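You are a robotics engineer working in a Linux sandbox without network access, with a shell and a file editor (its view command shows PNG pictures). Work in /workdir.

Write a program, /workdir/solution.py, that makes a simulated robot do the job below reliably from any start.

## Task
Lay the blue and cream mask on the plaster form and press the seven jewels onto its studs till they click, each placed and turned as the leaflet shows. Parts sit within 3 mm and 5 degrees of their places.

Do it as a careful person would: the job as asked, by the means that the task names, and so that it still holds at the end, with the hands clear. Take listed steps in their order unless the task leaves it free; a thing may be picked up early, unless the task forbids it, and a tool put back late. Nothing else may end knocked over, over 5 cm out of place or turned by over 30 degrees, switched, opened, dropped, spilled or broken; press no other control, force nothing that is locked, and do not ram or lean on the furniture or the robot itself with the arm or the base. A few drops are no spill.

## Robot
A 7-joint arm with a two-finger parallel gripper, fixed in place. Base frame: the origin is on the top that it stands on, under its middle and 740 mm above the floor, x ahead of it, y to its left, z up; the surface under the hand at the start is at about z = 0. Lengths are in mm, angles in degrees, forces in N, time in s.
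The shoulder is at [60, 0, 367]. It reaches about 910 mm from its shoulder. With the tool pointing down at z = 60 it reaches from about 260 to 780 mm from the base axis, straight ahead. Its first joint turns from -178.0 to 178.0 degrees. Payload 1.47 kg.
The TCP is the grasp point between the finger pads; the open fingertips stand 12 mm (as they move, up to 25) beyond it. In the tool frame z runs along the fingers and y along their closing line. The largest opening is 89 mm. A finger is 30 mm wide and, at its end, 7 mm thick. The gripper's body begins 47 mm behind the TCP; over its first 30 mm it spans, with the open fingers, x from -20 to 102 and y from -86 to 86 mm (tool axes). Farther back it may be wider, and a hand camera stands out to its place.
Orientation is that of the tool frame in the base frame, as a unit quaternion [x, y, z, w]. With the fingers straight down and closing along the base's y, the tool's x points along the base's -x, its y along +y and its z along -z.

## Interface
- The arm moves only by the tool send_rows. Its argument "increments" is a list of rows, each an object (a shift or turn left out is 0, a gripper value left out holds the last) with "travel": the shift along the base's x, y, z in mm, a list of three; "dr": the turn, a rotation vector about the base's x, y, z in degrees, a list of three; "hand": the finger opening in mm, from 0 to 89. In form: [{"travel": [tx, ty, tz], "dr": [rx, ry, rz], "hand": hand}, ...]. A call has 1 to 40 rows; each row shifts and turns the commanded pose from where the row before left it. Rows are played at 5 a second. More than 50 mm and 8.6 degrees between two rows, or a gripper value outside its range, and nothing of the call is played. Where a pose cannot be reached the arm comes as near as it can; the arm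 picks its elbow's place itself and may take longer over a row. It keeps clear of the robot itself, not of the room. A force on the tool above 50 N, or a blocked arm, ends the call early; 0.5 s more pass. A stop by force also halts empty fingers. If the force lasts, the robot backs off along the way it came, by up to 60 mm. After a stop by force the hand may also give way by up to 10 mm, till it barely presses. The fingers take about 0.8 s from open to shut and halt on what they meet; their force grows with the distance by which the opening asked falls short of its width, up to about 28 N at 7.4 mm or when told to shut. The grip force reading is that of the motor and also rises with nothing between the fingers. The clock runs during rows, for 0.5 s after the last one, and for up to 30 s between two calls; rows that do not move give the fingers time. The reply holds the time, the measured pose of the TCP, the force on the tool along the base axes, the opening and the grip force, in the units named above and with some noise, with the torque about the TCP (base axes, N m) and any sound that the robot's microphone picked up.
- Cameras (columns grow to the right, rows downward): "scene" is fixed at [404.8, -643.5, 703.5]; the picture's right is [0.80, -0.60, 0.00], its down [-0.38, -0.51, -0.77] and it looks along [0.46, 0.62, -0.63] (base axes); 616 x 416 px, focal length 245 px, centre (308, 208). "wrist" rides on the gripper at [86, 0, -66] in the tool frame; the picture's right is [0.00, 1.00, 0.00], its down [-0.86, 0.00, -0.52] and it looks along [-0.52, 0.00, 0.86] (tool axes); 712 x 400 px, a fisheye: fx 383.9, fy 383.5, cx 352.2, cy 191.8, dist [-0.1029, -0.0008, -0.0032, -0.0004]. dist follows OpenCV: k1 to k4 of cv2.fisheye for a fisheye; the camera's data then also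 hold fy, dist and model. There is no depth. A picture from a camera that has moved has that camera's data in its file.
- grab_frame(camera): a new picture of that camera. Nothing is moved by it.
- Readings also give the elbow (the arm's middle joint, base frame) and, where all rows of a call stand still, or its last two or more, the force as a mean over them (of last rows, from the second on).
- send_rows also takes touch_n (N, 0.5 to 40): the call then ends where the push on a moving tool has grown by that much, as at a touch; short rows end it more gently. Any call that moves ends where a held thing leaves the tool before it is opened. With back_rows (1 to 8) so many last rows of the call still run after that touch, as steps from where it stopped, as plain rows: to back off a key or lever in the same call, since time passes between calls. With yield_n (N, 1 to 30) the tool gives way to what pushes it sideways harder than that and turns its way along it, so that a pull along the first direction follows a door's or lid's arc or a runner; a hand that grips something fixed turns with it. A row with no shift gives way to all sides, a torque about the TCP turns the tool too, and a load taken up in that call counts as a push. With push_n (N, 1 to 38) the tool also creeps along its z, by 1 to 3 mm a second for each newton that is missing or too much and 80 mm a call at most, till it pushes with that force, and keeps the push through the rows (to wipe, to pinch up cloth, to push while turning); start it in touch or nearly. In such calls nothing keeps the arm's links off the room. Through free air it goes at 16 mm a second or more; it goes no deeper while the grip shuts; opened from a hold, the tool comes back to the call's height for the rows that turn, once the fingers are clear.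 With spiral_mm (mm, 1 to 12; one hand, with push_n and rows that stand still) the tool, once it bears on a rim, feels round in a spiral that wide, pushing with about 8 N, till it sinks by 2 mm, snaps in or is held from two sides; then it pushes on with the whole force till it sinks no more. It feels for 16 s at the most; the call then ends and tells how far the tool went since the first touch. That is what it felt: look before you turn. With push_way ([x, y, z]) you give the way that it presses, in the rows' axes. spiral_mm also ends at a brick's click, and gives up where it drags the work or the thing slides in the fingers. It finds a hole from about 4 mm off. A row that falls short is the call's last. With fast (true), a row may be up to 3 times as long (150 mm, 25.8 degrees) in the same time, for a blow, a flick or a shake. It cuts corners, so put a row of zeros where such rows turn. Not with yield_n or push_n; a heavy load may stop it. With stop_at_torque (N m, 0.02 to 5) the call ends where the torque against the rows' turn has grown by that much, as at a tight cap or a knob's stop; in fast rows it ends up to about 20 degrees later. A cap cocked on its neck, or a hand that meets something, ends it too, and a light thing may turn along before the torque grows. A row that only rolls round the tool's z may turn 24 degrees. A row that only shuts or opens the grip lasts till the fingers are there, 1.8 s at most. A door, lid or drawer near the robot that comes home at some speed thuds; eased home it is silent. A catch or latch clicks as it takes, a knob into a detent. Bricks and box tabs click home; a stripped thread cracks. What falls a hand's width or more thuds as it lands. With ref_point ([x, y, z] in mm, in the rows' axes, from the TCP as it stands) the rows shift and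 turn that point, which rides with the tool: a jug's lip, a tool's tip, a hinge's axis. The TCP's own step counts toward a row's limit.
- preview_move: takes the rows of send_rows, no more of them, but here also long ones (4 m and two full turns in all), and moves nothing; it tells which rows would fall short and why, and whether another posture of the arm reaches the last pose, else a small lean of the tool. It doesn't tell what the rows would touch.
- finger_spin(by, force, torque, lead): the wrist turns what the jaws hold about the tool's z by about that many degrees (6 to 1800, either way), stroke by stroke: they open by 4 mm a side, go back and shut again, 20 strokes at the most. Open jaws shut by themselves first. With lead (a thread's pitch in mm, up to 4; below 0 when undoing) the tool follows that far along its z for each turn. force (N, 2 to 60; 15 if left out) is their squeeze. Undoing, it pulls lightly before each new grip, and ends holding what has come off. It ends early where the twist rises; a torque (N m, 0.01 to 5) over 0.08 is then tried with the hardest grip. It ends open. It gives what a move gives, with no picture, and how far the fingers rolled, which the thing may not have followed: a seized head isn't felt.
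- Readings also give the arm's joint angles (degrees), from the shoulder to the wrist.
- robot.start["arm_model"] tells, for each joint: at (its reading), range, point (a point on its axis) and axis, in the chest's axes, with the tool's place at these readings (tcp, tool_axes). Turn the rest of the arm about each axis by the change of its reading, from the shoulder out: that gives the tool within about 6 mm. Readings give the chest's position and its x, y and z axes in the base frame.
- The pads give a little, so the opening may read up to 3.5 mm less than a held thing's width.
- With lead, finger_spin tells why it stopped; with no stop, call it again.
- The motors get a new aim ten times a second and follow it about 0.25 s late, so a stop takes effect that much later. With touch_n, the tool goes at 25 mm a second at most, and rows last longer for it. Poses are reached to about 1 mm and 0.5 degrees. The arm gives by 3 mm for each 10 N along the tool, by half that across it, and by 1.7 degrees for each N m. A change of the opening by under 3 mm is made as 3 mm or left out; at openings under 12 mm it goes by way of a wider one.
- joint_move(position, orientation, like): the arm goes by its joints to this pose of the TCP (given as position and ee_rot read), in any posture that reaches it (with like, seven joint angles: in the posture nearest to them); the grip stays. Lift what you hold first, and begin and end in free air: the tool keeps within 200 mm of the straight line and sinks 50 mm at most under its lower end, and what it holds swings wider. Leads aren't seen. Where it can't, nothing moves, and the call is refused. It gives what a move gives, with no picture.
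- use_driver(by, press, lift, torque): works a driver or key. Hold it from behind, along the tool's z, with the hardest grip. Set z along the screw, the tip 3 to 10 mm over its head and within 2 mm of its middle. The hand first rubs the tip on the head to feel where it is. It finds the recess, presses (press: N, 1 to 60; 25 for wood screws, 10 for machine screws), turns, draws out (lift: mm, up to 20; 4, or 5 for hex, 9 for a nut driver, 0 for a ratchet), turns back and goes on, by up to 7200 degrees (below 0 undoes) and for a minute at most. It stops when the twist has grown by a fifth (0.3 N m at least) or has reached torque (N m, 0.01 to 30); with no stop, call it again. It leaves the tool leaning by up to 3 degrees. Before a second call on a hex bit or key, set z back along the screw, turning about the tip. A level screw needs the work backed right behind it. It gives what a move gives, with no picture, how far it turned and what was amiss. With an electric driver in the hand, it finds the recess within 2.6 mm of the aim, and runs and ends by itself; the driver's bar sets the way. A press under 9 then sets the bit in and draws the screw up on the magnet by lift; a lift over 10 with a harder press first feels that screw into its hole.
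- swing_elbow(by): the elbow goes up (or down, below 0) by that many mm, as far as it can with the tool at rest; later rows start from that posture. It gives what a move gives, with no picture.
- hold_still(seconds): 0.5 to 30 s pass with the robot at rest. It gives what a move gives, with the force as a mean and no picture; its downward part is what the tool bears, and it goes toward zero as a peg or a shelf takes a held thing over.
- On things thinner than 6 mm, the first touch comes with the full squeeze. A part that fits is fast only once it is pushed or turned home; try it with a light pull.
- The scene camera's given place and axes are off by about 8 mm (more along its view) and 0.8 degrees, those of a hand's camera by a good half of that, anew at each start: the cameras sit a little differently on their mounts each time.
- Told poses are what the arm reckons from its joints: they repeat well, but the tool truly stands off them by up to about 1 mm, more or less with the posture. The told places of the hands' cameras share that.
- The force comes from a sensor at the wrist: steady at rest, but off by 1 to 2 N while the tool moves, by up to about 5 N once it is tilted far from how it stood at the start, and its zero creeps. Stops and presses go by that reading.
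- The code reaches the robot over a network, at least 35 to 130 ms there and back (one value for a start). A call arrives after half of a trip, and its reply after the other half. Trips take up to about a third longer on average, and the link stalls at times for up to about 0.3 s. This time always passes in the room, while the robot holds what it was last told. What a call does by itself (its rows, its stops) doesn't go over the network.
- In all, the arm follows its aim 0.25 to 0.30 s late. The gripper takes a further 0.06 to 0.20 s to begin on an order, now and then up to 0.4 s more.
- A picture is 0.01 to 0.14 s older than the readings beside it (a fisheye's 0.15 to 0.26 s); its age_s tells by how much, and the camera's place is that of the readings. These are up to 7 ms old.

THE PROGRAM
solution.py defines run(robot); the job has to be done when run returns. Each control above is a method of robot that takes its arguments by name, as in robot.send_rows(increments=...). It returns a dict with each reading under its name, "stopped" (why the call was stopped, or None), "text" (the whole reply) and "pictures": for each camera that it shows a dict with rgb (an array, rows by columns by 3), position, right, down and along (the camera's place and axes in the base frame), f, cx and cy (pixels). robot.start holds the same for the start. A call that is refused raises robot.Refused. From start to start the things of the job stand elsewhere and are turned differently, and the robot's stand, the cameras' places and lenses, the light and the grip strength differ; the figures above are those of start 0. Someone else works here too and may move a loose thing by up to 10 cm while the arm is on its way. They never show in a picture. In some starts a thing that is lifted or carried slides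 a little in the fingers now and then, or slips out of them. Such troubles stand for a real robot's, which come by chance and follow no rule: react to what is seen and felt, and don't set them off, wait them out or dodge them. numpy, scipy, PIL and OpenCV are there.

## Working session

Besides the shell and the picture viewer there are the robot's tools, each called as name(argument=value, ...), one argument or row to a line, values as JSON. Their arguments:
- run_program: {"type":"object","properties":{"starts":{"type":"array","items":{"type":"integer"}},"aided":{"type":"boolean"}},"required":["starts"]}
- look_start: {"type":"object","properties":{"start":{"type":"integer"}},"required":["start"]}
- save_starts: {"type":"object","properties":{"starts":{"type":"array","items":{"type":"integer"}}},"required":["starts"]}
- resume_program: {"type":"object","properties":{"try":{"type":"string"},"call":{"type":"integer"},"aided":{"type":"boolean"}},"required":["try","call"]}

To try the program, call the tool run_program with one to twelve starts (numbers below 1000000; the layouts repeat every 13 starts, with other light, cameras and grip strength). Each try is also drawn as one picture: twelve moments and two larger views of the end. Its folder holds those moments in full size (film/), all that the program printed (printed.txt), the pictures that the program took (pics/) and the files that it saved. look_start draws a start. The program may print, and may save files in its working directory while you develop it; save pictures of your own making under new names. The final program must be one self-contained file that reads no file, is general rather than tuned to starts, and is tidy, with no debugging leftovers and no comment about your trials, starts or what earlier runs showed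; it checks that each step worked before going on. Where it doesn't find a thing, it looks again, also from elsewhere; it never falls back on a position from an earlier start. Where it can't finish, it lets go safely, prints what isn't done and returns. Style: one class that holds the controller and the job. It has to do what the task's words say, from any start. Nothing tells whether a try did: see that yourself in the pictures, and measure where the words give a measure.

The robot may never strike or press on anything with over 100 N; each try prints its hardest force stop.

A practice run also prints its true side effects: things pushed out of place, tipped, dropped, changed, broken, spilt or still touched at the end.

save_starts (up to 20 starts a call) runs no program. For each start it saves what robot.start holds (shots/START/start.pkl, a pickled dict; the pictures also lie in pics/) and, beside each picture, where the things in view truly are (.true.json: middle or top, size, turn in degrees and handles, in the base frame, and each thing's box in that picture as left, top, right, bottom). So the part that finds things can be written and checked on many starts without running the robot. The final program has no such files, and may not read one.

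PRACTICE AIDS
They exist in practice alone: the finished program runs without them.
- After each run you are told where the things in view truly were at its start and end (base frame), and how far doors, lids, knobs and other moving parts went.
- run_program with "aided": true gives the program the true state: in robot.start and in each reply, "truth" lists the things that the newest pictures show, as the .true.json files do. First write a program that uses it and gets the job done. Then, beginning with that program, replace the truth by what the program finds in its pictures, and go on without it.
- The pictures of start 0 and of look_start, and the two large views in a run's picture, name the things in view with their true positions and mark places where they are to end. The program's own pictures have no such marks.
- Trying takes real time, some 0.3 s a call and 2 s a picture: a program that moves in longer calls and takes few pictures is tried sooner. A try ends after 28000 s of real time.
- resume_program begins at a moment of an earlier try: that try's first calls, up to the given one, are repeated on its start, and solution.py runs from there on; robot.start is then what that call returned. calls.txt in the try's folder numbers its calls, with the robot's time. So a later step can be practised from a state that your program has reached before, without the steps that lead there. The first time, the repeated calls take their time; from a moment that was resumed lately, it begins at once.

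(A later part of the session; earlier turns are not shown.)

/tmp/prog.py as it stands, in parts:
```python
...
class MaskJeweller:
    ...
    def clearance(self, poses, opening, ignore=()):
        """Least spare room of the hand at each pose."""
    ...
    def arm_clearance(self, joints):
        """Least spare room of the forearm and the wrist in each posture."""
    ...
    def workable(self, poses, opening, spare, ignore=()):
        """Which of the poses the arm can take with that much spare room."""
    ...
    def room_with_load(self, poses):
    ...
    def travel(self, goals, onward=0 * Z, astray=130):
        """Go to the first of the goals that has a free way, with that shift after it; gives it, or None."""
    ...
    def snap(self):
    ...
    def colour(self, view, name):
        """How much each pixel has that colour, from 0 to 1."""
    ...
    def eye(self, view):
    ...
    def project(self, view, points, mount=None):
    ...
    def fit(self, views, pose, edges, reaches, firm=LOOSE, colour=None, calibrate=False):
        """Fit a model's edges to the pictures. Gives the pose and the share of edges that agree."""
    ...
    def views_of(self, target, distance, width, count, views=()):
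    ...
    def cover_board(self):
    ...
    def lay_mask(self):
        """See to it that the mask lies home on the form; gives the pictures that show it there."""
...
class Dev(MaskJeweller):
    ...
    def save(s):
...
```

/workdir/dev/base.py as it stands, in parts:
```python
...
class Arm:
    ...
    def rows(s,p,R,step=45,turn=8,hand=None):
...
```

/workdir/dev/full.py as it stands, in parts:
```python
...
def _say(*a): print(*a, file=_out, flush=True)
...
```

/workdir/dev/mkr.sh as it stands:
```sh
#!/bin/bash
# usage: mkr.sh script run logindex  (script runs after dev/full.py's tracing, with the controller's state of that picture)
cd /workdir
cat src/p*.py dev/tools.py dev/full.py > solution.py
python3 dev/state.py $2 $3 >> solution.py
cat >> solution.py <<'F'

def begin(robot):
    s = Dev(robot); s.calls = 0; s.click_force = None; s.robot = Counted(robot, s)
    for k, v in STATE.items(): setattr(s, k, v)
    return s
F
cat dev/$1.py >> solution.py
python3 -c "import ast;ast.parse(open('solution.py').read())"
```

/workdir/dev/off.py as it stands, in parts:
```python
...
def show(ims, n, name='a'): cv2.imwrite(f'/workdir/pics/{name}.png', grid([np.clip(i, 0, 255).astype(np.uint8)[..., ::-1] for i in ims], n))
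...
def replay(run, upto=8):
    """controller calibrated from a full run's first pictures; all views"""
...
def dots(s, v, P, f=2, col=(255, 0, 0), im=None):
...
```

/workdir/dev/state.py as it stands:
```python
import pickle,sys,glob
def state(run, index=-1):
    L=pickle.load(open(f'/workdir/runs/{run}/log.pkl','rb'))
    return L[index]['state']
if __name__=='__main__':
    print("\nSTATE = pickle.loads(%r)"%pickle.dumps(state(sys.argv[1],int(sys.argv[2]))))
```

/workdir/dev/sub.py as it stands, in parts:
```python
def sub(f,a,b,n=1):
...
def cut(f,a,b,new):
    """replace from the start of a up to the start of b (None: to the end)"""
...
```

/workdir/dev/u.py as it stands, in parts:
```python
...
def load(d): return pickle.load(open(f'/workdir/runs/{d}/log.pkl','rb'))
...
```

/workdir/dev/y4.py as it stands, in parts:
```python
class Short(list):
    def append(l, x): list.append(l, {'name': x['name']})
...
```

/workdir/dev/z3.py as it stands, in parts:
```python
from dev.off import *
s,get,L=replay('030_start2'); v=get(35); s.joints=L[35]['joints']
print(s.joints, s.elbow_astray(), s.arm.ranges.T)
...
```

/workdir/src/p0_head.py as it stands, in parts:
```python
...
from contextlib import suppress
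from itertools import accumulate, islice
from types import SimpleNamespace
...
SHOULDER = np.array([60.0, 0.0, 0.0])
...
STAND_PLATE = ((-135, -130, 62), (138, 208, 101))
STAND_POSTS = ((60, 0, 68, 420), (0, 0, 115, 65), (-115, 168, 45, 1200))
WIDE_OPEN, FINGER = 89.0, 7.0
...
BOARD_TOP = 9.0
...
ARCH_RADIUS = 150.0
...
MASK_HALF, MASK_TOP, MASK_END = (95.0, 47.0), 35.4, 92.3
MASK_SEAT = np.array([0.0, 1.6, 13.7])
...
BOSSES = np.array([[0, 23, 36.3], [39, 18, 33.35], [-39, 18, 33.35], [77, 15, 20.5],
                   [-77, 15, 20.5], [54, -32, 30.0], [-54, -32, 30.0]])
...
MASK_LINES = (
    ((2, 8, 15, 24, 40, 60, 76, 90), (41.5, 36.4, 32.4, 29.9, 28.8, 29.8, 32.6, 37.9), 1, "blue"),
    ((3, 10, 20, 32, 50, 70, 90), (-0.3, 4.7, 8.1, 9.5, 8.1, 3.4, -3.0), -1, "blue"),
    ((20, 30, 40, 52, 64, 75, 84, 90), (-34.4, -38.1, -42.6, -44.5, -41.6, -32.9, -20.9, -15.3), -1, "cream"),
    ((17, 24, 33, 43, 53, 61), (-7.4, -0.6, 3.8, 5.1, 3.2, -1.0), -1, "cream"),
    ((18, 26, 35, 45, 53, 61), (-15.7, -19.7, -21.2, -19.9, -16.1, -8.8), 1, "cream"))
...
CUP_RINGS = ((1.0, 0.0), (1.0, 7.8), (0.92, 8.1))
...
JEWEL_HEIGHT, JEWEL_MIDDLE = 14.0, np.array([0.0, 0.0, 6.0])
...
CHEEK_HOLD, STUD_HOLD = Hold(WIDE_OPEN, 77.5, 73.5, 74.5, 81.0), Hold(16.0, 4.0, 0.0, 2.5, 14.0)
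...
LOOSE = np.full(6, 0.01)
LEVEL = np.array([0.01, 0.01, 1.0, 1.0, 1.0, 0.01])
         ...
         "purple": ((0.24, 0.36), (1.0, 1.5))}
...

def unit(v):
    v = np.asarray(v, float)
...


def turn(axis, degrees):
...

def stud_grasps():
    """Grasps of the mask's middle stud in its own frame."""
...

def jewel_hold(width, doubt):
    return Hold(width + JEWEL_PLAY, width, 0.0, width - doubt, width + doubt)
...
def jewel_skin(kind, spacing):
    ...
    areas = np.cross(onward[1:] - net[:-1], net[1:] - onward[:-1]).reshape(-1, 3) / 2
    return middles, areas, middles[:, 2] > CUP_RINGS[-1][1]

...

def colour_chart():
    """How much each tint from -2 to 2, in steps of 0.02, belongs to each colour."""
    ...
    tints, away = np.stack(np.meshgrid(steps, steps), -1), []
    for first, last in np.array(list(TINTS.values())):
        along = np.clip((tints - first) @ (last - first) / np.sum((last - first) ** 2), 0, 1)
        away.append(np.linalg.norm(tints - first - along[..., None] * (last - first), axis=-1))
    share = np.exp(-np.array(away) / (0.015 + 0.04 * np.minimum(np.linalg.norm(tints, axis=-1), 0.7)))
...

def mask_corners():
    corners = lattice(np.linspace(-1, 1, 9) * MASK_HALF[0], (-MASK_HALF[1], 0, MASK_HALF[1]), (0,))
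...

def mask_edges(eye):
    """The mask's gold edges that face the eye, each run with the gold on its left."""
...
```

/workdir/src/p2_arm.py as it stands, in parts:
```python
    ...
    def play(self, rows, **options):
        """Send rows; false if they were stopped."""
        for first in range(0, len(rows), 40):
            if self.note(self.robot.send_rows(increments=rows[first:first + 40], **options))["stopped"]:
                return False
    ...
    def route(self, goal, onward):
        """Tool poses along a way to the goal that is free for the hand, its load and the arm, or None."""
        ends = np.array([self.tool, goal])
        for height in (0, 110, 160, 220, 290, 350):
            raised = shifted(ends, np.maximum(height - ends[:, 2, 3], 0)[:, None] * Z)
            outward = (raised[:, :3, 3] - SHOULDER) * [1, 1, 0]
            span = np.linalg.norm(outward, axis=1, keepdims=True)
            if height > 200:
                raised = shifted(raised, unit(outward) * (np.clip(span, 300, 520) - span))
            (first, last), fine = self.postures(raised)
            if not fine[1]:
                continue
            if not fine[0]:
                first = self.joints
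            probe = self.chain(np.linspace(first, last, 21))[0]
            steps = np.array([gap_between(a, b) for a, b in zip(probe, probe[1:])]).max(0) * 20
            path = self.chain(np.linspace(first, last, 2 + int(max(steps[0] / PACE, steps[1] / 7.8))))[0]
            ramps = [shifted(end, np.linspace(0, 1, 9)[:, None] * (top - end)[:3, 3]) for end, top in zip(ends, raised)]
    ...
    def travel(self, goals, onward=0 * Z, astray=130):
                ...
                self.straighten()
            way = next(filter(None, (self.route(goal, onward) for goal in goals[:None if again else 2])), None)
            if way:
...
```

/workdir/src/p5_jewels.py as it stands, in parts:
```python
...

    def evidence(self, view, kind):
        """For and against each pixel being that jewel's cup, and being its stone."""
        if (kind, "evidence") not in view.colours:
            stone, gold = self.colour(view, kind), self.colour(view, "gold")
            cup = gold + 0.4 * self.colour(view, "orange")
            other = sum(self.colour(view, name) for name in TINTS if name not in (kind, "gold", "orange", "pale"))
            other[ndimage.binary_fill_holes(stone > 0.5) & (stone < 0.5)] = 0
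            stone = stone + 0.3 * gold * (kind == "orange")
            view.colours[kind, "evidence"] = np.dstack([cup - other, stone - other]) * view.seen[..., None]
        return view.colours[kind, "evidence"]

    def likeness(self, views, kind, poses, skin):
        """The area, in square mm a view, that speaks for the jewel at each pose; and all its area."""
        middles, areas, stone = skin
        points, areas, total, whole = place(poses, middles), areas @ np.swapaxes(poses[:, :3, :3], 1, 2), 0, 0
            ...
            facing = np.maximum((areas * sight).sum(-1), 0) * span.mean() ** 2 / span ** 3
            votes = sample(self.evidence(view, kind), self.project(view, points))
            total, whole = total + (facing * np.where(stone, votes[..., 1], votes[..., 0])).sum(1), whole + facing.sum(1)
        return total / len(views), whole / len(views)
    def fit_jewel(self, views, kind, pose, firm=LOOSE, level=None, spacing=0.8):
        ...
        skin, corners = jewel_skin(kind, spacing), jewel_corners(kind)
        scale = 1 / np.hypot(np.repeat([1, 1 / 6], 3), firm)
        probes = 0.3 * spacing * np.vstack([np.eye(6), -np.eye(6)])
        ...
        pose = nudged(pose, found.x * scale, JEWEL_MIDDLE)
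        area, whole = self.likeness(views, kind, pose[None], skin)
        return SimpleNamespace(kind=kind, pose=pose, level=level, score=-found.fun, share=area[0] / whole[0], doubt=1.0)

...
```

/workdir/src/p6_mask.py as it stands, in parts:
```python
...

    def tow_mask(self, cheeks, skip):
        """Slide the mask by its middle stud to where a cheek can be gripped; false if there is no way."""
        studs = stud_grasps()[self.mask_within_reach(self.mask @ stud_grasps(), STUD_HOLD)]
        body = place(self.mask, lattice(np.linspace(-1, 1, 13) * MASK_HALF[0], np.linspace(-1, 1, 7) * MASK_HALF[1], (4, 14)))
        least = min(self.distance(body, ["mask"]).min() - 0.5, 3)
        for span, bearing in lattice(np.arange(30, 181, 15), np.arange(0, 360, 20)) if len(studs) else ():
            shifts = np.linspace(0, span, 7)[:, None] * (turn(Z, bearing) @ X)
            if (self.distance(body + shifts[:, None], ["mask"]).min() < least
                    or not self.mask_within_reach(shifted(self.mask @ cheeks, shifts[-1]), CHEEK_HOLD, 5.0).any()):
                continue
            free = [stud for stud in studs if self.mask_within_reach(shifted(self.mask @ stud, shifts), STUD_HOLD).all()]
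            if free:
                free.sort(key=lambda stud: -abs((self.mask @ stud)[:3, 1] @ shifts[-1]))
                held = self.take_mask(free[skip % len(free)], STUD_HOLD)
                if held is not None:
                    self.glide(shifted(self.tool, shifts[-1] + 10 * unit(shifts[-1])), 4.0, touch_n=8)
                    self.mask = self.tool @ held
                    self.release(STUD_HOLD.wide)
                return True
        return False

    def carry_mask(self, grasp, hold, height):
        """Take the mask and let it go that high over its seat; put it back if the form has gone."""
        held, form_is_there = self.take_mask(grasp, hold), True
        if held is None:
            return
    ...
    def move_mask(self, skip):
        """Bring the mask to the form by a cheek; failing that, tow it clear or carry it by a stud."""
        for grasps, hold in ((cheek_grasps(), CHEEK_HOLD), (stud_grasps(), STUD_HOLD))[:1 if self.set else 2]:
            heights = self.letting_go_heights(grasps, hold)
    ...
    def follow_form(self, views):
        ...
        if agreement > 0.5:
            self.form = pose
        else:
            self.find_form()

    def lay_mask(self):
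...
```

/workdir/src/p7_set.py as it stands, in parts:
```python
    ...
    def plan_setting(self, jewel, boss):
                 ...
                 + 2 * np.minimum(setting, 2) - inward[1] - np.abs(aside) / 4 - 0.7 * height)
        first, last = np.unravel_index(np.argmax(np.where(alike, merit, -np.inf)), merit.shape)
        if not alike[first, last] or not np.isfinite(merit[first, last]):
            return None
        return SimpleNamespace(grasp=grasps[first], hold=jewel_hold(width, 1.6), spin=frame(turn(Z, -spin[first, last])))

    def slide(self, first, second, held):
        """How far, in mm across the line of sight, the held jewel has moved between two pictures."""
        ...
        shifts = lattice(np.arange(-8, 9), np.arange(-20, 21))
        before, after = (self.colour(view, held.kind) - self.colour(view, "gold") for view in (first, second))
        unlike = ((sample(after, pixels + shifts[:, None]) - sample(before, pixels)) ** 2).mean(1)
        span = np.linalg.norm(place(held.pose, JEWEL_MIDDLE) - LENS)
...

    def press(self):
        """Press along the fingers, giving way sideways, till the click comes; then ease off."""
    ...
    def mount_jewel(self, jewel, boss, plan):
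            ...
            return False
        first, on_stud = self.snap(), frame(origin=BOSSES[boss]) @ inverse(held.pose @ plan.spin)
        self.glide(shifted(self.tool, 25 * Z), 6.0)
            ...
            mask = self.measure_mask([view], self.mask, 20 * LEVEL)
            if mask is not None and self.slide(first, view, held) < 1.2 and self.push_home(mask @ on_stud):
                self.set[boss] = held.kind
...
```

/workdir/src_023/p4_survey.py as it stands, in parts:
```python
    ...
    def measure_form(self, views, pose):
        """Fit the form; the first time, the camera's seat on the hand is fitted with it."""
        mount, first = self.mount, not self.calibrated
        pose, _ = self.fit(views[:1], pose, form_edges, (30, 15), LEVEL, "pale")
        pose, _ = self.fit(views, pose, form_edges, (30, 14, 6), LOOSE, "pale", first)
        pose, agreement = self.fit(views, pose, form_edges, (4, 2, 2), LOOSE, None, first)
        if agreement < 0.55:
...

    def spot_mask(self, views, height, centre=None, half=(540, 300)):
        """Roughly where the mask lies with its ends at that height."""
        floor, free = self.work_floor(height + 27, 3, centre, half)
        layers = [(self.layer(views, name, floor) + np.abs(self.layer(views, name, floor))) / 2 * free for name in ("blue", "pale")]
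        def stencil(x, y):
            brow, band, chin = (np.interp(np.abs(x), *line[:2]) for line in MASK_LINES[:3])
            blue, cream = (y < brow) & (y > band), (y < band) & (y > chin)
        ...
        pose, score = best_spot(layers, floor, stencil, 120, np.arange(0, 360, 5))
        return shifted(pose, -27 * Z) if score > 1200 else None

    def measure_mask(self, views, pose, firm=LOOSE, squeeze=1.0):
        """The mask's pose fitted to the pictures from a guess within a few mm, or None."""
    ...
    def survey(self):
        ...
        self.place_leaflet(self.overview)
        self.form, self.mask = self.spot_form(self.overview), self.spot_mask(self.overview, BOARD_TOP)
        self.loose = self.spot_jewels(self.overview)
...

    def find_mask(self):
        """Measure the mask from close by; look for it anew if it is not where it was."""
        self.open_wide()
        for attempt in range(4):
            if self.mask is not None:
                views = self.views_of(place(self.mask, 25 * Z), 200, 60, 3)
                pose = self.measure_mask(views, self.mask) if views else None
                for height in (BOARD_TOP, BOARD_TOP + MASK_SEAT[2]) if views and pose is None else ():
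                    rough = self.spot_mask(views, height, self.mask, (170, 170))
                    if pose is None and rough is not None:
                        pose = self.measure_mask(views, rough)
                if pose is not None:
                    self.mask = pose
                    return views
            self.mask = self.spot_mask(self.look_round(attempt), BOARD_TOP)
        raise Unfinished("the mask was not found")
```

```bash
cd /workdir && cp -r src src_030 && cat dev/sub.py && cat > /tmp/e.py <<'E'
from dev.sub import *
cut('src/p0_head.py','def mask_corners():','def mask_edges(eye):','''def mask_line(index, x):
    return np.interp(np.abs(x), *MASK_LINES[index][:2])


def mask_corners():
    """Points round the mask's rim."""
    x = np.tile(np.linspace(-1, 1, 19) * MASK_HALF[0], 2)
    return np.c_[x, np.r_[mask_line(0, x[:19]) + 5, mask_line(2, x[19:]) - 2], MASK_TOP - 2 + arch(x)]


def mask_skin(spacing):
    """Patches of the mask's face: their middles, their areas as vectors, and which are blue."""
    x, y = lattice(np.arange(spacing / 2, MASK_END, spacing), np.arange(-45, 42, spacing)).T
    brow, band, chin, lid, bag = (mask_line(index, x) for index in range(len(MASK_LINES)))
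    blue = (y > band) & (y < brow)
    keep = blue | (y < band - 3) & (y > chin) & (x > 12) & ~((y < lid) & (y > bag) & (x < 63))
    x, y = np.r_[x[keep], -x[keep]], np.tile(y[keep], 2)
    areas = spacing ** 2 * np.c_[x / (ARCH_RADIUS + arch(x)), 0 * x, x ** 0]
    return np.c_[x, y, MASK_TOP + arch(x)], areas, np.tile(blue[keep], 2)


''')
sub('src/p0_head.py','def colour_chart():','''def least_cost(costs_of, scale, probe):
    """The six numbers near 0 for which a grainy cost is least, and that cost."""
    probes = probe * np.vstack([np.eye(6), -np.eye(6)])

    def smoothed(step):
        costs = costs_of((step + probes) * scale)
        return costs.mean(), (costs[:6] - costs[6:]) / (2 * probe)

    found = minimize(smoothed, np.zeros(6), jac=True, method="L-BFGS-B", options={"maxfun": 30, "maxls": 5, "ftol": 1e-5})
    return found.x * scale, found.fun


def colour_chart():''')
cut('src/p5_jewels.py','        scale = 1 / np.hypot(np.repeat([1, 1 / 6], 3), firm)','        area, whole = self.likeness(views, kind, pose[None], skin)','''
        def costs_of(steps):
            poses = nudged(pose, steps, JEWEL_MIDDLE)
            costs = 30 * np.sum((steps * firm) ** 2, 1) - self.likeness(views, kind, poses, skin)[0]
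            return costs if level is None else costs + 4 * (place(poses, corners)[..., 2].min(1) - level) ** 2

        step, cost = least_cost(costs_of, 1 / np.hypot(np.repeat([1, 1 / 6], 3), firm), 0.3 * spacing)
        pose = nudged(pose, step, JEWEL_MIDDLE)
''')
sub('src/p5_jewels.py','score=-found.fun','score=-cost')
cut('src/p5_jewels.py','    def evidence(self, view, kind):','    def likeness(','''    def evidence(self, view, kind):
        """For and against each pixel being that jewel's cup and stone, or the mask's cream and blue."""
        if (kind, "evidence") not in view.colours:
            main, gold = self.colour(view, kind), self.colour(view, "gold")
            if kind == "blue":
                votes = [0.3 * self.colour(view, "pale") - main - self.colour(view, "board"), 2 * main + gold - 1]
            else:
                other = sum(self.colour(view, name) for name in TINTS if name not in (kind, "gold", "orange", "pale"))
                other[ndimage.binary_fill_holes(main > 0.5) & (main < 0.5)] = 0
                votes = [gold + 0.4 * self.colour(view, "orange") - other, main + 0.3 * gold * (kind == "orange") - other]
            view.colours[kind, "evidence"] = np.dstack(votes) * view.seen[..., None]
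        return view.colours[kind, "evidence"]

''')
sub('src/p5_jewels.py','that speaks for the jewel at each pose','that speaks for the thing at each pose')
sub('src/p4_survey.py','''brow, band, chin = (np.interp(np.abs(x), *line[:2]) for line in MASK_LINES[:3])''','''brow, band, chin = (mask_line(index, x) for index in range(3))''')
sub('src/p4_survey.py','    def measure_mask(self','''    def mask_guesses(self, views, near):
        """Rough poses, the likeliest first, of a mask that lies anyhow near a point."""
        points = lattice(*[np.arange(-180, 181, 6)] * 2, np.arange(10, 130, 6)) + near * [1, 1, 0]
        votes = place(inverse(self.leaflet.pose), points)[:, 1] < 0.3 * points[:, 2] - 5
        for view in views:
            votes = votes * sample(cv2.GaussianBlur(self.colour(view, "blue"), (0, 0), 4), self.project(view, points))
        votes *= votes > 0.2 * votes.max()
        if not votes.any():
            return
        coarse, fine = mask_skin(6.0), mask_skin(3.0)
        band = coarse[0][coarse[2]].mean(0)
        lean, tilt, spin = lattice(np.arange(0, 360, 30), np.arange(0, 81, 20), np.arange(0, 360, 15)).T
        rotations = (turn(Z, lean) @ turn(X, tilt) @ turn(Z, spin - lean))[(tilt > 0) | (lean == 0)]
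        poses = frame(rotations, votes @ points / votes.sum() - rotations @ band)
        fits = []
        for pose in poses[np.argsort(-self.likeness(views, "blue", poses, coarse)[0])[:8]]:
            for skin, probe in ((coarse, 4.0), (fine, 1.5)):
                step, cost = least_cost(lambda steps: -self.likeness(views, "blue", nudged(pose, steps, band), skin)[0],
                                        np.array([1, 1, 1, 1.5, 1.5, 1]), probe)
                pose = nudged(pose, step, band)
            fits.append((cost, pose))
        yield from (pose for _, pose in sorted(fits, key=lambda fit: fit[0])[:3])

    def measure_mask(self''')
E
dev/py /tmp/e.py; cat > dev/z4.py <<'E'
from dev.off import *
import time
s,get,L=replay('030_start2')
for ids in ((36,37,38),(42,43,44),(53,54,55),(66,67,68),(32,33,34)):
    V=[get(i) for i in ids]; T=[t for t in V[-1].truth if 'mask' in t['name']]
    t0=time.time(); G=list(s.mask_guesses(V,s.mask[:3,3])); t1=time.time()
    print(ids,[(t['centre'],t['yaw'],t['tilt']) for t in T],round(t1-t0,1))
    for g in G:
        m=s.measure_mask(V,g); print('   ',place(g,[0,0,22]),round(azimuth(g[:3,0])),round(tilt_of(g)),round(s.agreement,2), None if m is None else (place(m,[0,0,22]),round(azimuth(m[:3,0])),round(tilt_of(m))))
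    if ids[0]==42: show([dots(s,v,place(m if m is not None else G[0],mask_corners()),1) for v in V],2)
E
dev/py dev/z4.py
```

```text
def sub(f,a,b,n=1):
    f='/workdir/src/'+f if '/' not in f else f
    t=open(f).read(); assert t.count(a)==n,(f,a,t.count(a)); open(f,'w').write(t.replace(a,b))
def cut(f,a,b,new):
    """replace from the start of a up to the start of b (None: to the end)"""
    f='/workdir/src/'+f if '/' not in f else f
    t=open(f).read(); i=t.index(a); j=len(t) if b is None else t.index(b,i+1); open(f,'w').write(t[:i]+new+t[j:])
(36, 37, 38) [([387.0, 221.0, 46.0], -123.0, 21)] 1.3
    [416.78 201.27  48.58] 56 10 0.22 None
    [387.48 219.9   44.03] -123 24 0.89 (array([386.7 , 220.14,  45.09]), -123, 21)
    [417.19 201.3   50.25] 56 10 0.22 None
(42, 43, 44) [([387.0, 221.0, 46.0], -123.0, 21)] 1.2
    [414.63 200.09  49.32] 58 11 0.17 None
    [414.92 199.43  51.16] 58 14 0.19 None
    [414.89 199.95  48.72] 58 11 0.17 None
(53, 54, 55) [([387.0, 221.0, 46.0], -123.0, 21)] 1.2
    [416.39 202.32  50.1 ] 58 15 0.18 None
    [416.68 202.47  49.94] 58 14 0.18 None
    [415.06 200.14  49.5 ] 58 11 0.18 None
(66, 67, 68) [([387.0, 221.0, 46.0], -123.0, 21)] 1.1
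    [414.83 199.86  50.37] 58 15 0.22 None
    [414.34 200.06  49.79] 59 14 0.19 None
    [414.58 200.11  51.01] 58 14 0.2 None
(32, 33, 34) [([120.0, 260.0, 32.0], 8.0, 0)] 1.1
    [118.69 259.82  30.67] 7 2 0.73 (array([119.84, 259.24,  31.01]), 8, 0)
    [118.57 259.8   30.  ] 7 1 0.73 (array([119.83, 259.24,  31.01]), 8, 0)
    [119.5  259.64  30.33] 7 3 0.73 (array([119.83, 259.24,  31.01]), 8, 0)
```

```bash
cd /workdir && cat > /tmp/e.py <<'E'
from dev.sub import *
cut('src/p0_head.py','def mask_skin(spacing):','def mask_edges(eye):','''def mask_skin(spacing):
    """Patches of the mask's face: their middles, their areas as vectors, and which are cream, blue or gold."""
    x, y = lattice(np.arange(spacing / 2, MASK_END, spacing), np.arange(-45, 42, spacing)).T
    brow, band, chin, lid, bag = (mask_line(index, x) for index in range(len(MASK_LINES)))
    blue = (y > band) & (y < brow)
    cream = (y < band - 4) & (y > chin) & (x > 12) & ~((y < lid) & (y > bag) & (x < 63))
    patches = [np.c_[x, y, blue][blue | cream]]
    for index, (xs, _, side, _) in enumerate(MASK_LINES):
        x = np.arange(xs[0], xs[-1], spacing)
        patches.append(np.c_[x, mask_line(index, x) + 1.5 * side, 0 * x + 2])
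    x, y, paint = np.vstack([np.vstack(patches) * [side, 1, 1] for side in (1, -1)]).T
    areas = spacing ** 2 * np.c_[x / (ARCH_RADIUS + arch(x)), 0 * x, x ** 0]
    return np.c_[x, y, MASK_TOP + arch(x)], areas, paint.astype(int)


''')
sub('src/p0_head.py','return middles, areas, middles[:, 2] > CUP_RINGS[-1][1]','return middles, areas, (middles[:, 2] > CUP_RINGS[-1][1]).astype(int)')
sub('src/p5_jewels.py','middles, areas, stone = skin','middles, areas, paint = skin')
sub('src/p5_jewels.py','''            votes = sample(self.evidence(view, kind), self.project(view, points))
            total, whole = total + (facing * np.where(stone, votes[..., 1], votes[..., 0])).sum(1), whole + facing.sum(1)''','''            votes = sample(self.evidence(view, kind), self.project(view, points))[:, np.arange(len(paint)), paint]
            total, whole = total + (facing * votes).sum(1), whole + facing.sum(1)''')
sub('src/p5_jewels.py','''self.colour(view, "board"), 2 * main + gold - 1]''','''self.colour(view, "board"), 2 * main + gold - 1,
                         cv2.GaussianBlur(2 * gold, (0, 0), 3)]''')
sub('src/p5_jewels.py',"or the mask's cream and blue","or the mask's cream, blue and gold")
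cut('src/p4_survey.py','        coarse, fine = mask_skin(6.0)','    def measure_mask(self','''        coarse, fine = mask_skin(6.0), mask_skin(3.0)
        band = coarse[0][coarse[2] == 1].mean(0)
        yaw, lean, tilt = lattice(np.arange(0, 360, 15), np.arange(0, 360, 30), np.arange(5, 90, 18)).T
        rotations = turn(Z, lean) @ turn(X, tilt) @ turn(Z, yaw - lean)
        poses = frame(rotations, votes @ points / votes.sum() - rotations @ band)
        areas, fits = self.likeness(views, "blue", poses, coarse)[0], []
        for sector in np.array_split(np.arange(len(poses)), 8):
            pose = poses[sector[np.argmax(areas[sector])]]
            for skin, probe in ((coarse, 4.0), (fine, 1.5)):
                step, cost = least_cost(lambda steps: -self.likeness(views, "blue", nudged(pose, steps, band), skin)[0],
                                        np.array([1, 1, 1, 1.5, 1.5, 1]), probe)
                pose = nudged(pose, step, band)
            fits.append((cost, pose))
        yield from (pose for _, pose in sorted(fits, key=lambda fit: fit[0])[:3])

''')
E
dev/py /tmp/e.py; dev/py dev/z4.py
```

```text
(36, 37, 38) [([387.0, 221.0, 46.0], -123.0, 21)] 1.3
    [387.24 220.06  44.7 ] -123 22 0.89 (array([386.7 , 220.14,  45.09]), -123, 21)
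    [404.09 184.76  49.73] 59 4 0.14 None
    [406.48 199.85  66.05] 51 86 0.14 None
(42, 43, 44) [([387.0, 221.0, 46.0], -123.0, 21)] 1.3
    [386.   219.95  42.86] -123 20 0.83 (array([386.44, 220.14,  45.12]), -123, 21)
    [385.94 220.    42.74] -123 20 0.83 (array([386.44, 220.14,  45.12]), -123, 21)
    [412.26 196.61  52.85] 59 11 0.18 None
(53, 54, 55) [([387.0, 221.0, 46.0], -123.0, 21)] 1.3
    [386.76 219.6   44.51] -123 22 0.83 (array([386.52, 220.14,  45.29]), -123, 21)
    [416.29 202.07  51.28] 57 17 0.2 None
    [381.05 209.75  38.92] -121 27 0.83 (array([386.52, 220.14,  45.3 ]), -123, 21)
(66, 67, 68) [([387.0, 221.0, 46.0], -123.0, 21)] 1.2
    [386.24 220.58  42.75] -123 20 0.76 (array([386.4 , 220.12,  45.03]), -123, 21)
    [385.95 220.29  43.18] -123 20 0.76 (array([386.4 , 220.13,  45.03]), -123, 21)
    [408.48 191.29  53.32] 60 9 0.19 None
(32, 33, 34) [([120.0, 260.0, 32.0], 8.0, 0)] 1.0
    [119.2  259.53  29.72] 7 1 0.73 (array([119.83, 259.24,  31.01]), 8, 0)
    [119.57 259.51  30.05] 8 0 0.73 (array([119.83, 259.24,  31.01]), 8, 0)
    [140.82 285.43  15.9 ] -61 93 0.09 None
```

```bash
cd /workdir && cat > /tmp/e.py <<'E'
from dev.sub import *
cut('src/p4_survey.py','    def find_mask(self):',None,'''    def find_mask(self):
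        """Measure the mask from close by; look for it anew if it is not where it was."""
        self.open_wide()
        searches = 0
        for _ in range(8):
            guess, self.mask = self.mask, self.mask
            if guess is not None:
                views = self.views_of(place(guess, 25 * Z), 200, 60, 3)
                starts = chain([guess], self.mask_guesses(views, guess[:3, 3])) if views else ()
                self.mask = first(self.measure_mask(views, start) for start in starts)
                if self.mask is not None and gap_between(self.mask, guess)[0] < 40:
                    return views
            if self.mask is None and searches < 4:
                self.mask, searches = self.spot_mask(self.look_round(searches)), searches + 1
        raise Unfinished("the mask was not found")
'''.replace("guess, self.mask = self.mask, self.mask","guess = self.mask"))
sub('src/p0_head.py','from itertools import accumulate, islice','from itertools import accumulate, chain, islice')
sub('src/p0_head.py','def unit(v):','''def first(results):
    """The first of the results that is not None."""
    return next((result for result in results if result is not None), None)


def unit(v):''')
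sub('src/p2_arm.py','way = next(filter(None, (self.route(goal, onward) for goal in goals[:None if again else 2])), None)','way = first(self.route(goal, onward) for goal in goals[:None if again else 2])')
cut('src/p2_arm.py','        ends = np.array([self.tool, goal])','            steps = np.array([gap_between','''        ends = np.array([self.tool, goal])
        outward = (ends[:, :3, 3] - SHOULDER) * [1, 1, 0]
        span = np.linalg.norm(outward, axis=1)
        for height, least in lattice((0, 110, 160, 220, 290, 350), (0, 370)[:1 + (span.min() < 350)]):
            wanted = np.maximum(np.clip(span, 300, 520) if height > 200 else span, least)
            raised = shifted(ends, np.maximum(height - ends[:, 2, 3], 0)[:, None] * Z + unit(outward) * (wanted - span)[:, None])
            (start, end), fine = self.postures(raised)
            if not fine[1]:
                continue
            if not fine[0]:
                start = self.joints
            probe = self.chain(np.linspace(start, end, 21))[0]
''')
sub('src/p2_arm.py','path = self.chain(np.linspace(first, last, 2 +','path = self.chain(np.linspace(start, end, 2 +')
sub('src/p2_arm.py','''        for first in range(0, len(rows), 40):
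            if self.note(self.robot.send_rows(increments=rows[first:first + 40], **options))["stopped"]:''','''        for start in range(0, len(rows), 40):
            if self.note(self.robot.send_rows(increments=rows[start:start + 40], **options))["stopped"]:''')
sub('src/p4_survey.py','''    def spot_mask(self, views, height, centre=None, half=(540, 300)):
        """Roughly where the mask lies with its ends at that height."""
        floor, free = self.work_floor(height + 27, 3, centre, half)''','''    def spot_mask(self, views):
        """Roughly where the mask lies."""
        floor, free = self.work_floor(BOARD_TOP + 27, 3)''')
sub('src/p4_survey.py','self.spot_mask(self.overview, BOARD_TOP)','self.spot_mask(self.overview)')
sub('src/p4_survey.py','if score > 1200 else None','if score > 600 else None')
sub('src/p4_survey.py','''        mount, first = self.mount, not self.calibrated
        pose, _ = self.fit(views[:1], pose, form_edges, (30, 15), LEVEL, "pale")
        pose, _ = self.fit(views, pose, form_edges, (30, 14, 6), LOOSE, "pale", first)
        pose, agreement = self.fit(views, pose, form_edges, (4, 2, 2), LOOSE, None, first)''','''        mount, calibrate = self.mount, not self.calibrated
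        pose, _ = self.fit(views[:1], pose, form_edges, (30, 15), LEVEL, "pale")
        pose, _ = self.fit(views, pose, form_edges, (30, 14, 6), LOOSE, "pale", calibrate)
        pose, agreement = self.fit(views, pose, form_edges, (4, 2, 2), LOOSE, None, calibrate)''')
cut('src/p0_head.py','def stud_grasps():','def jewel_hold(','''def stud_grasps(bosses):
    """Grasps of the studs on those bosses, in the mask's frame."""
    boss, heading = lattice(bosses, np.arange(0, 360, 30)).T
    return frame(hand_turn(heading), BOSSES[boss.astype(int)] + (1.0 + fingertip(STUD_HOLD.width)) * Z)


''')
cut('src/p6_mask.py','    def tow_mask(self','    def carry_mask(','''    def tow_mask(self, cheeks, skip):
        """Slide the mask by a stud to where a cheek can be gripped; false if there is no way."""
        studs = stud_grasps((0, 1, 2, 5, 6))
        studs = studs[self.mask_within_reach(self.mask @ studs, STUD_HOLD)]
        body, flat = place(self.mask, mask_skin(6.0)[0] - 4 * Z), levelled(self.mask, BOARD_TOP)
        body = np.vstack([body, place(flat, mask_corners() + 4 * Z)])
        least = np.minimum(self.distance(body, ["mask"]) - 1, 3)
        for span, bearing in lattice(np.arange(30, 181, 15), np.arange(0, 360, 20)) if len(studs) else ():
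            shifts = np.linspace(0, span, 7)[:, None] * (turn(Z, bearing) @ X)
            room = self.distance(body + shifts[:, None], ["mask"])
            if (room[:, least > 0].min() < 1 or room[-1].min() < 1
                    or not self.mask_within_reach(shifted(flat @ cheeks, shifts[-1]), CHEEK_HOLD, 5.0).any()):
                continue
            free = [stud for stud in studs if self.mask_within_reach(shifted(self.mask @ stud, shifts), STUD_HOLD).all()]
            if free:
                free.sort(key=lambda stud: abs(stud[0, 3]) - abs((self.mask @ stud)[:3, 1] @ shifts[-1]))
                held = self.take_mask(free[skip % len(free)], STUD_HOLD)
                if held is not None:
                    self.glide(shifted(self.tool, shifts[-1] + 10 * unit(shifts[-1])), 4.0, touch_n=8)
                    self.mask = self.tool @ held
                    self.release(STUD_HOLD.wide)
                return True
        return False

''')
sub('src/p6_mask.py','(stud_grasps(), STUD_HOLD)','(stud_grasps((0,)), STUD_HOLD)')
sub('src/p6_mask.py','''        self.mask = self.tool @ held
        self.release(hold.wide)
''','''        self.mask = self.tool @ held if self.holds(hold) else levelled(self.tool @ held, BOARD_TOP + MASK_SEAT[2])
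        self.release(hold.wide)
''')
sub('src/p6_mask.py','''            self.form = pose
        else:
            self.find_form()
''','''            self.form = pose
''')
sub('src/p7_set.py','''        first, last = np.unravel_index(np.argmax(np.where(alike, merit, -np.inf)), merit.shape)
        if not alike[first, last] or not np.isfinite(merit[first, last]):
            return None
        return SimpleNamespace(grasp=grasps[first], hold=jewel_hold(width, 1.6), spin=frame(turn(Z, -spin[first, last])))''','''        best = np.unravel_index(np.argmax(np.where(alike, merit, -np.inf)), merit.shape)
        if not alike[best] or not np.isfinite(merit[best]):
            return None
        return SimpleNamespace(grasp=grasps[best[0]], hold=jewel_hold(width, 1.6), spin=frame(turn(Z, -spin[best])))''')
t=open('src/p7_set.py').read()
i=t.index('    def slide(');j=t.index('    def press(')
t=t[:i]+t[i:j].replace('before, after =','tint, later_tint =').replace('sample(after,','sample(later_tint,').replace('sample(before,','sample(tint,').replace('first','earlier').replace('second','later')+t[j:]
t=t.replace('first, on_stud = self.snap()','taken, on_stud = self.snap()').replace('self.slide(first, view, held)','self.slide(taken, view, held)')
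open('src/p7_set.py','w').write(t)
sub('src/p0_head.py','''    for first, last in np.array(list(TINTS.values())):
        along = np.clip((tints - first) @ (last - first) / np.sum((last - first) ** 2), 0, 1)
        away.append(np.linalg.norm(tints - first - along[..., None] * (last - first), axis=-1))''','''    for start, end in np.array(list(TINTS.values())):
        along = np.clip((tints - start) @ (end - start) / np.sum((end - start) ** 2), 0, 1)
        away.append(np.linalg.norm(tints - start - along[..., None] * (end - start), axis=-1))''')
E
dev/py /tmp/e.py; grep -n "\bfirst\b" src/*.py | grep -v '"""' | cut -c1-150; grep -n "def chain\|self.chain" src/*.py | wc -l
cat > dev/z2.py <<'E'
from dev.off import *
import time
for run,idx,m in (('030_start5',-1,frame(turn(Z,5.7),[15.1,276.1,10])),('030_start2',44,None)):
    s,get,L=replay(run); v=get(idx); s.joints=L[idx]['joints']
    if m is None:
        V=[get(i) for i in (42,43,44)]; m=s.measure_mask(V,next(s.mask_guesses(V,s.mask[:3,3])))
    s.mask=m
    C=cheek_grasps(); h=s.letting_go_heights(C,CHEEK_HOLD); print('cheeks',s.mask_within_reach(s.mask@C,CHEEK_HOLD).sum())
    s.take_mask=lambda g,h: print('take',g[:3,3],azimuth(g[:3,0]))
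    t0=time.time(); print(s.tow_mask(C[h>0],0), time.time()-t0)
E
dev/py dev/z2.py; dev/py dev/z3.py | sed -n 6,8p
```

```text
src/p0_head.py:92:def first(results):
src/p2_arm.py:203:            way = first(self.route(goal, onward) for goal in goals[:None if again else 2])
src/p4_survey.py:218:                self.mask = first(self.measure_mask(views, start) for start in starts)
8
cheeks 0
False 0.06031298637390137
cheeks 2
take [39.  18.  58.9] 179.99999999981998
True 1.4921417236328125
follow 218.0 33 32.0 98.0 [  32.  -28. -144.  135.  -17.  -31. -161.] [172.  13.  -7. 171.  36.  60.   5.] True
True
2 [368. 149.  86.] [-3. 18.]
```

```bash
cd /workdir && cat > dev/z2.py <<'E'
from dev.off import *
s,get,L=replay('030_start5'); v=get(len(L)-1); s.joints=L[-1]['joints']
s.mask=frame(turn(Z,5.7),[15.1,276.1,10])
G=stud_grasps((0,1,5)); P=s.mask@G
for back in (0,40):
  Q=P@frame(origin=-back*Z); J,f=s.postures(Q); print(s.arm_clearance(J).round()[::12], s.clearance(Q,16,['mask']).round(), f*1)
_, pivots, axes = s.chain(J[12:13]); print(J[12],pivots[0])
forearm = pivots[:, None, 5] - axes[:, None, 4] * np.array([0, 70, 140, 210, 280])[:, None]
pts=np.hstack([forearm, forearm[:, :3] + 55 * axes[:, None, 5]]); print(np.c_[pts[0], s.distance(pts)[0]])
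E
dev/py dev/z2.py; dev/py dev/z3.py | sed -n 8,40p | cut -c1-170
```

```text
[-10.  17.  25.] [29. 32. 38. 38. 37. 30. 29. 24. 19. 19. 19. 28. 27. 29. 35. 35. 35. 27. 27. 21. 16. 16. 16. 25. -8. -8.  2.  9. -5. -8. -8. -8.  2.  3. -5. -8.] [1 1 1 1 1 1 1 1 1 0 1 1 1 1 1 1 1 1 1 1 1 0 1 1 1 1 1 1 1 1 1 1 1 0 1 1]
[-11.  13.  13.] [55. 56. 64. 66. 60. 55. 55. 29. 33. 59. 59. 55. 53. 53. 62. 68. 58. 52. 53. 53. 56. 56. 56. 52. 16. 14. 18. 21. 16. 14. 16. 14. 18. 21. 16. 14.] [1 1 1 1 1 1 1 1 1 0 1 1 1 1 1 1 1 1 1 1 1 0 1 1 1 1 1 1 1 1 1 1 1 0 1 1]
[ 91.51  -0.88  -0.   163.97   0.02  16.91  85.79] [[ 60.     0.1  367.  ]
 [ 60.     0.1  367.  ]
 [ 60.1   -4.31 659.98]
 [ 58.69  48.13 660.75]
 [ 54.09 221.87 355.69]
 [ 54.09 221.87 355.69]
 [ 52.07 297.91 258.7 ]]
[[ 54.09 221.87 355.69 132.46]
 [ 54.62 201.51 422.66 127.9 ]
 [ 55.15 181.16 489.64 113.22]
 [ 55.69 160.8  556.61 125.84]
 [ 56.22 140.45 623.58 128.42]
 [ -0.89 220.44 355.69  80.58]
 [ -0.36 200.08 422.67  74.04]
 [  0.17 179.73 489.64  70.77]]
2 [368. 149.  86.] [-3. 18.]
9 [175. 259.  70.] [-3. -3. -3. -3. -3. -3. -3. -3. -3.]
9 [368. 149.  86.] [18. 18. 18. 18. 18. 18. 18. 18. 18.]
23 [368. 149.  86.] [ -3.   4.   5.  -4. -12. -19. -24. -28. -28. -29. -28. -29. -29. -26. -22. -17. -10.  -3.  -4.   3.   3.  10.  18.]
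2 [368. 149.  86.] [-3. 18.]
9 [210. 338.  70.] [-3.  5. 15. 24. 24. 24. 24. 24. 24.]
9 [393. 161.  86.] [18. 18. 17. 15. 12. 11. 10.  9.  8.]
23 [393. 161.  86.] [ 24.  15.   5.  -4. -10. -12. -18. -22. -26. -28. -29. -28. -27. -24. -20. -15.  -9.  -7.  -4.  -1.   2.   5.   8.]
2 [368. 149.  86.] [-3. 18.]
9 [175. 259. 110.] [-3. -5. -6. -6. -6. -6. -6. -6. -6.]
2 [368. 149.  86.] [-3. 18.]
9 [210. 338. 110.] [-3.  4. 14. 24. 34. 44. 54. 60. 65.]
9 [393. 161. 110.] [18. 20. 19. 21. 21. 22. 23. 25. 26.]
23 [393. 161. 110.] [65. 54. 43. 34. 25. 18. 12.  8.  4.  3.  3.  3.  4.  6.  9. 14. 16. 18. 19. 20. 22. 24. 26.]
2 [368. 149.  86.] [-3. 18.]
9 [175. 259. 160.] [-3. -6. -6. -6. -5.  3. 12. 21. 28.]
2 [368. 149.  86.] [-3. 18.]
9 [210. 338. 160.] [-3.  4. 14. 24. 34. 46. 58. 72. 86.]
9 [393. 161. 160.] [18. 23. 30. 38. 45. 53. 61. 67. 75.]
22 [393. 161. 160.] [86. 93. 94. 88. 84. 79. 73. 70. 64. 56. 54. 55. 55. 56. 57. 58. 60. 62. 64. 67. 71. 75.]
follow 158.0 31 43.0 98.0 [  49.  -27. -146.  137.    7.  -31. -161.] [174.  13.  -7. 169.  36.  51. -15.] False
2 [368. 149.  86.] [-3. 18.]
9 [182. 274. 220.] [-3. -4. -2.  6. 22. 37. 52. 69. 87.]
2 [368. 149.  86.] [-3. 18.]
9 [210. 338. 220.] [ -3.   4.  14.  26.  44.  64.  84. 105. 121.]
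9 [393. 161. 220.] [ 18.  30.  44.  60.  75.  90. 105. 120. 135.]
22 [393. 161. 220.] [121. 118. 116. 115. 115. 113. 109. 107. 102. 100. 105.  94.  94. 100. 105. 115. 120. 126. 128. 130. 132. 135.]
follow 218.0 33 32.0 98.0 [  32.  -28. -144.  135.  -17.  -31. -161.] [172.  13.  -7. 171.  36.  60.   5.] True
```

```bash
cd /workdir && sed -i 's/(-115, 168, 45, 1200)/(-115, 168, 36, 1200)/' src/p0_head.py && ls shots | tr '\n' ' ' && cat > dev/z6.py <<'E'
import json,glob
for d in sorted(glob.glob('/workdir/shots/*'),key=lambda d:(int(d.split('/')[-1])%13,int(d.split('/')[-1]))):
    n=int(d.split('/')[-1])
    if n%13 not in (5,10,12,2): continue
    T={}
    for f in glob.glob(d+'/pics/*.true.json'):
        j=json.load(open(f)); 
        for t in (j['things'] if isinstance(j,dict) else j): T[t['name']]=(t['centre'],t['yaw'])
    print(n%13,n,[T.get(k) for k in ('blue and cream mask','plaster face form')])
E
dev/py dev/z6.py
```

```text
0 1 10 1000 11 12 13 14 15 16 17 18 19 2 20 21 22 23 24 25 26 27 3 4 5 5001 6 7 8 9 2 2 [([120.0, 260.0, 32.0], 8.0), ([418.0, 174.0, 37.0], -147.0)]
2 15 [([120.0, 260.0, 32.0], 8.0), ([418.0, 174.0, 37.0], -147.0)]
5 5 [([14.0, 276.0, 32.0], 6.0), ([302.0, 231.0, 37.0], -77.0)]
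5 18 [([14.0, 276.0, 32.0], 6.0), ([302.0, 231.0, 37.0], -77.0)]
10 10 [([14.0, 276.0, 32.0], 6.0), ([260.0, 259.0, 37.0], 0.0)]
10 23 [([14.0, 276.0, 32.0], 6.0), ([260.0, 259.0, 37.0], 0.0)]
12 12 [([93.0, 257.0, 32.0], 7.0), ([342.0, 133.0, 35.0], -70.0)]
12 25 [([93.0, 257.0, 32.0], 7.0), ([342.0, 133.0, 35.0], -70.0)]
12 1000 [([93.0, 257.0, 32.0], 7.0), ([342.0, 133.0, 35.0], -70.0)]
```

save_starts(
  starts=[31,44,57,36,49,38,51],
)

```text
shots/31: start.pkl, pics/000_scene.true.json, pics/000_wrist.true.json
shots/44: start.pkl, pics/000_scene.true.json, pics/000_wrist.true.json
shots/57: start.pkl, pics/000_scene.true.json, pics/000_wrist.true.json
shots/36: start.pkl, pics/000_scene.true.json, pics/000_wrist.true.json
shots/49: start.pkl, pics/000_scene.true.json, pics/000_wrist.true.json
shots/38: start.pkl, pics/000_scene.true.json, pics/000_wrist.true.json
shots/51: start.pkl, pics/000_scene.true.json, pics/000_wrist.true.json
```

```bash
cd /workdir && cat > dev/z5.py <<'E'

def true_mask(s):
    T = [t for t in s.things if 'mask' in t['name']]
    return '%s y%d t%d' % (np.int32(T[0]['centre']), T[0]['yaw'], T[0]['tilt']) if T else '?'

def drop(s, rng):
    C = cheek_grasps(); ok = np.flatnonzero(s.mask_within_reach(s.mask @ C, CHEEK_HOLD, 0.5))
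    if not len(ok):
        # on the form the cheeks have no room at the usual depth
        C = C @ frame(origin=-5 * Z); ok = np.flatnonzero(s.mask_within_reach(s.mask @ C, CHEEK_HOLD, 0.3))
    hold = CHEEK_HOLD
    if not len(ok):
        C = stud_grasps((0,)); ok = np.flatnonzero(s.mask_within_reach(s.mask @ C, STUD_HOLD)); hold = STUD_HOLD
    held = s.take_mask(C[ok[0]], hold)
    if held is None: return 'no take'
    s.mask, s.load = None, place(held, mask_corners())
    s.glide(shifted(s.tool, 25 * Z), 6.0)
    for _ in range(30):
        off = np.r_[rng.uniform(-95, 95), rng.uniform(-80, 80), rng.choice([70, 110, 170])]
        goal = s.form @ frame(turn(Z, rng.uniform(-70, 70)), off) @ inverse(held)
        if s.workable(goal[None], 89, 10)[0] and s.room_with_load(goal[None])[0] > 5 and np.linalg.norm((goal[:3, 3] - SHOULDER)[:2]) > 330: break
    s.travel(goal)
    s.mask = levelled(s.tool @ held, BOARD_TOP + MASK_SEAT[2]); s.release(hold.wide)
    return 'from %s' % off.round()

def run(robot):
    s = begin(robot); rng = np.random.default_rng(SEED)
    s.overview = s.cover_board(); s.find_mask()
    for n in range(COUNT):
        try:
            text = drop(s, rng); s.log = s.log[-3:]; s.calls0 = s.calls
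            s.hold = None
            s.note(s.robot.hold_still(seconds=1.0)); _say('--- drop', n, text)
            seen = []
            fm = s.find_mask
            def spy():
                try: return fm()
                finally: seen.append(true_mask(s))
            s.find_mask = spy
            try: s.lay_mask()
            finally: del s.find_mask
            print(n, text, seen, s.calls - s.calls0)
        except Unfinished as e:
            print(n, text, seen, 'FAILED', e); s.save(); break
SEED, COUNT = 1, 14
E
dev/mkr.sh z5 030_start2 34 && grep -n "" runs/030_start2/calls.txt | sed -n 108,112p
```

```text
108:108 208.6 s hold_still
109:109 208.6 s grab_frame
110:110 215.9 s send_rows
111:111 217.0 s hold_still
112:112 217.0 s grab_frame
```

resume_program(
  try="030_start2",
  call=109,
  aided=true,
)

```text
start 2: the program ran to its end; ended at 1100 s after 549 calls; force stops 0; side effects: none; picture: runs/032_start2/film.png
truly, at the start (base frame, mm): plaster face form middle [418.0, 174.0, 37.0], turned -147.0 degrees; blue and cream mask middle [120.0, 260.0, 32.0], turned 8.0 degrees; red teardrop jewel middle [653.0, 366.0, 16.0], turned -45.0 degrees; green pointed jewel middle [773.0, 270.0, 13.0], turned 18.0 degrees; green pointed jewel middle [568.0, 217.0, 16.0], turned -37.0 degrees; purple round jewel middle [697.0, 190.0, 16.0], turned -170.0 degrees; purple round jewel middle [582.0, 352.0, 16.0], turned -124.0 degrees; orange square jewel middle [731.0, 326.0, 16.0], turned 174.0 degrees; orange square jewel middle [633.0, 458.0, 8.0], turned 99.0 degrees
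truly, at the end (base frame, mm): plaster face form middle [433.0, 119.0, 33.0], turned -158.0 degrees; blue and cream mask middle [379.0, -47.0, 20.0], turned 161.0 degrees; red teardrop jewel middle [653.0, 366.0, 16.0], turned -45.0 degrees; green pointed jewel middle [773.0, 270.0, 13.0], turned 18.0 degrees; green pointed jewel middle [568.0, 217.0, 16.0], turned -37.0 degrees; purple round jewel middle [697.0, 190.0, 16.0], turned -170.0 degrees; purple round jewel middle [582.0, 352.0, 16.0], turned -124.0 degrees; orange square jewel middle [731.0, 326.0, 16.0], turned 174.0 degrees; orange square jewel middle [633.0, 458.0, 8.0], turned 99.0 degrees; jewel project board middle [366.0, 288.0, 5.0], turned 2.0 degrees
0 from [ 2. 72. 70.] ['[454 123  50] y-91 t17', '[421 170  46] y-146 t0'] 41
1 from [-36. -12.  70.] ['[425 161  46] y-147 t0'] 21
2 from [-17.   8.  70.] ['[429 148  45] y-149 t5'] 12
3 from [  7. -27.  70.] ['[429 148  45] y-149 t5'] 10
4 from [-56. -38.  70.] ['[431 140  45] y-150 t5'] 21
5 from [-42.  -2.  70.] ['[430 135  44] y-153 t5'] 23
6 from [-64.  75. 110.] ['[431 130  44] y-154 t5'] 23
7 from [ 23.  44. 110.] ['[434 121  43] y-157 t5'] 21
8 from [-83.  23. 110.] ['[434 116  43] y-158 t4'] 32
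9 from [  2.  40. 170.] ['[379 -47  20] y161 t175'] FAILED the mask was not found
```

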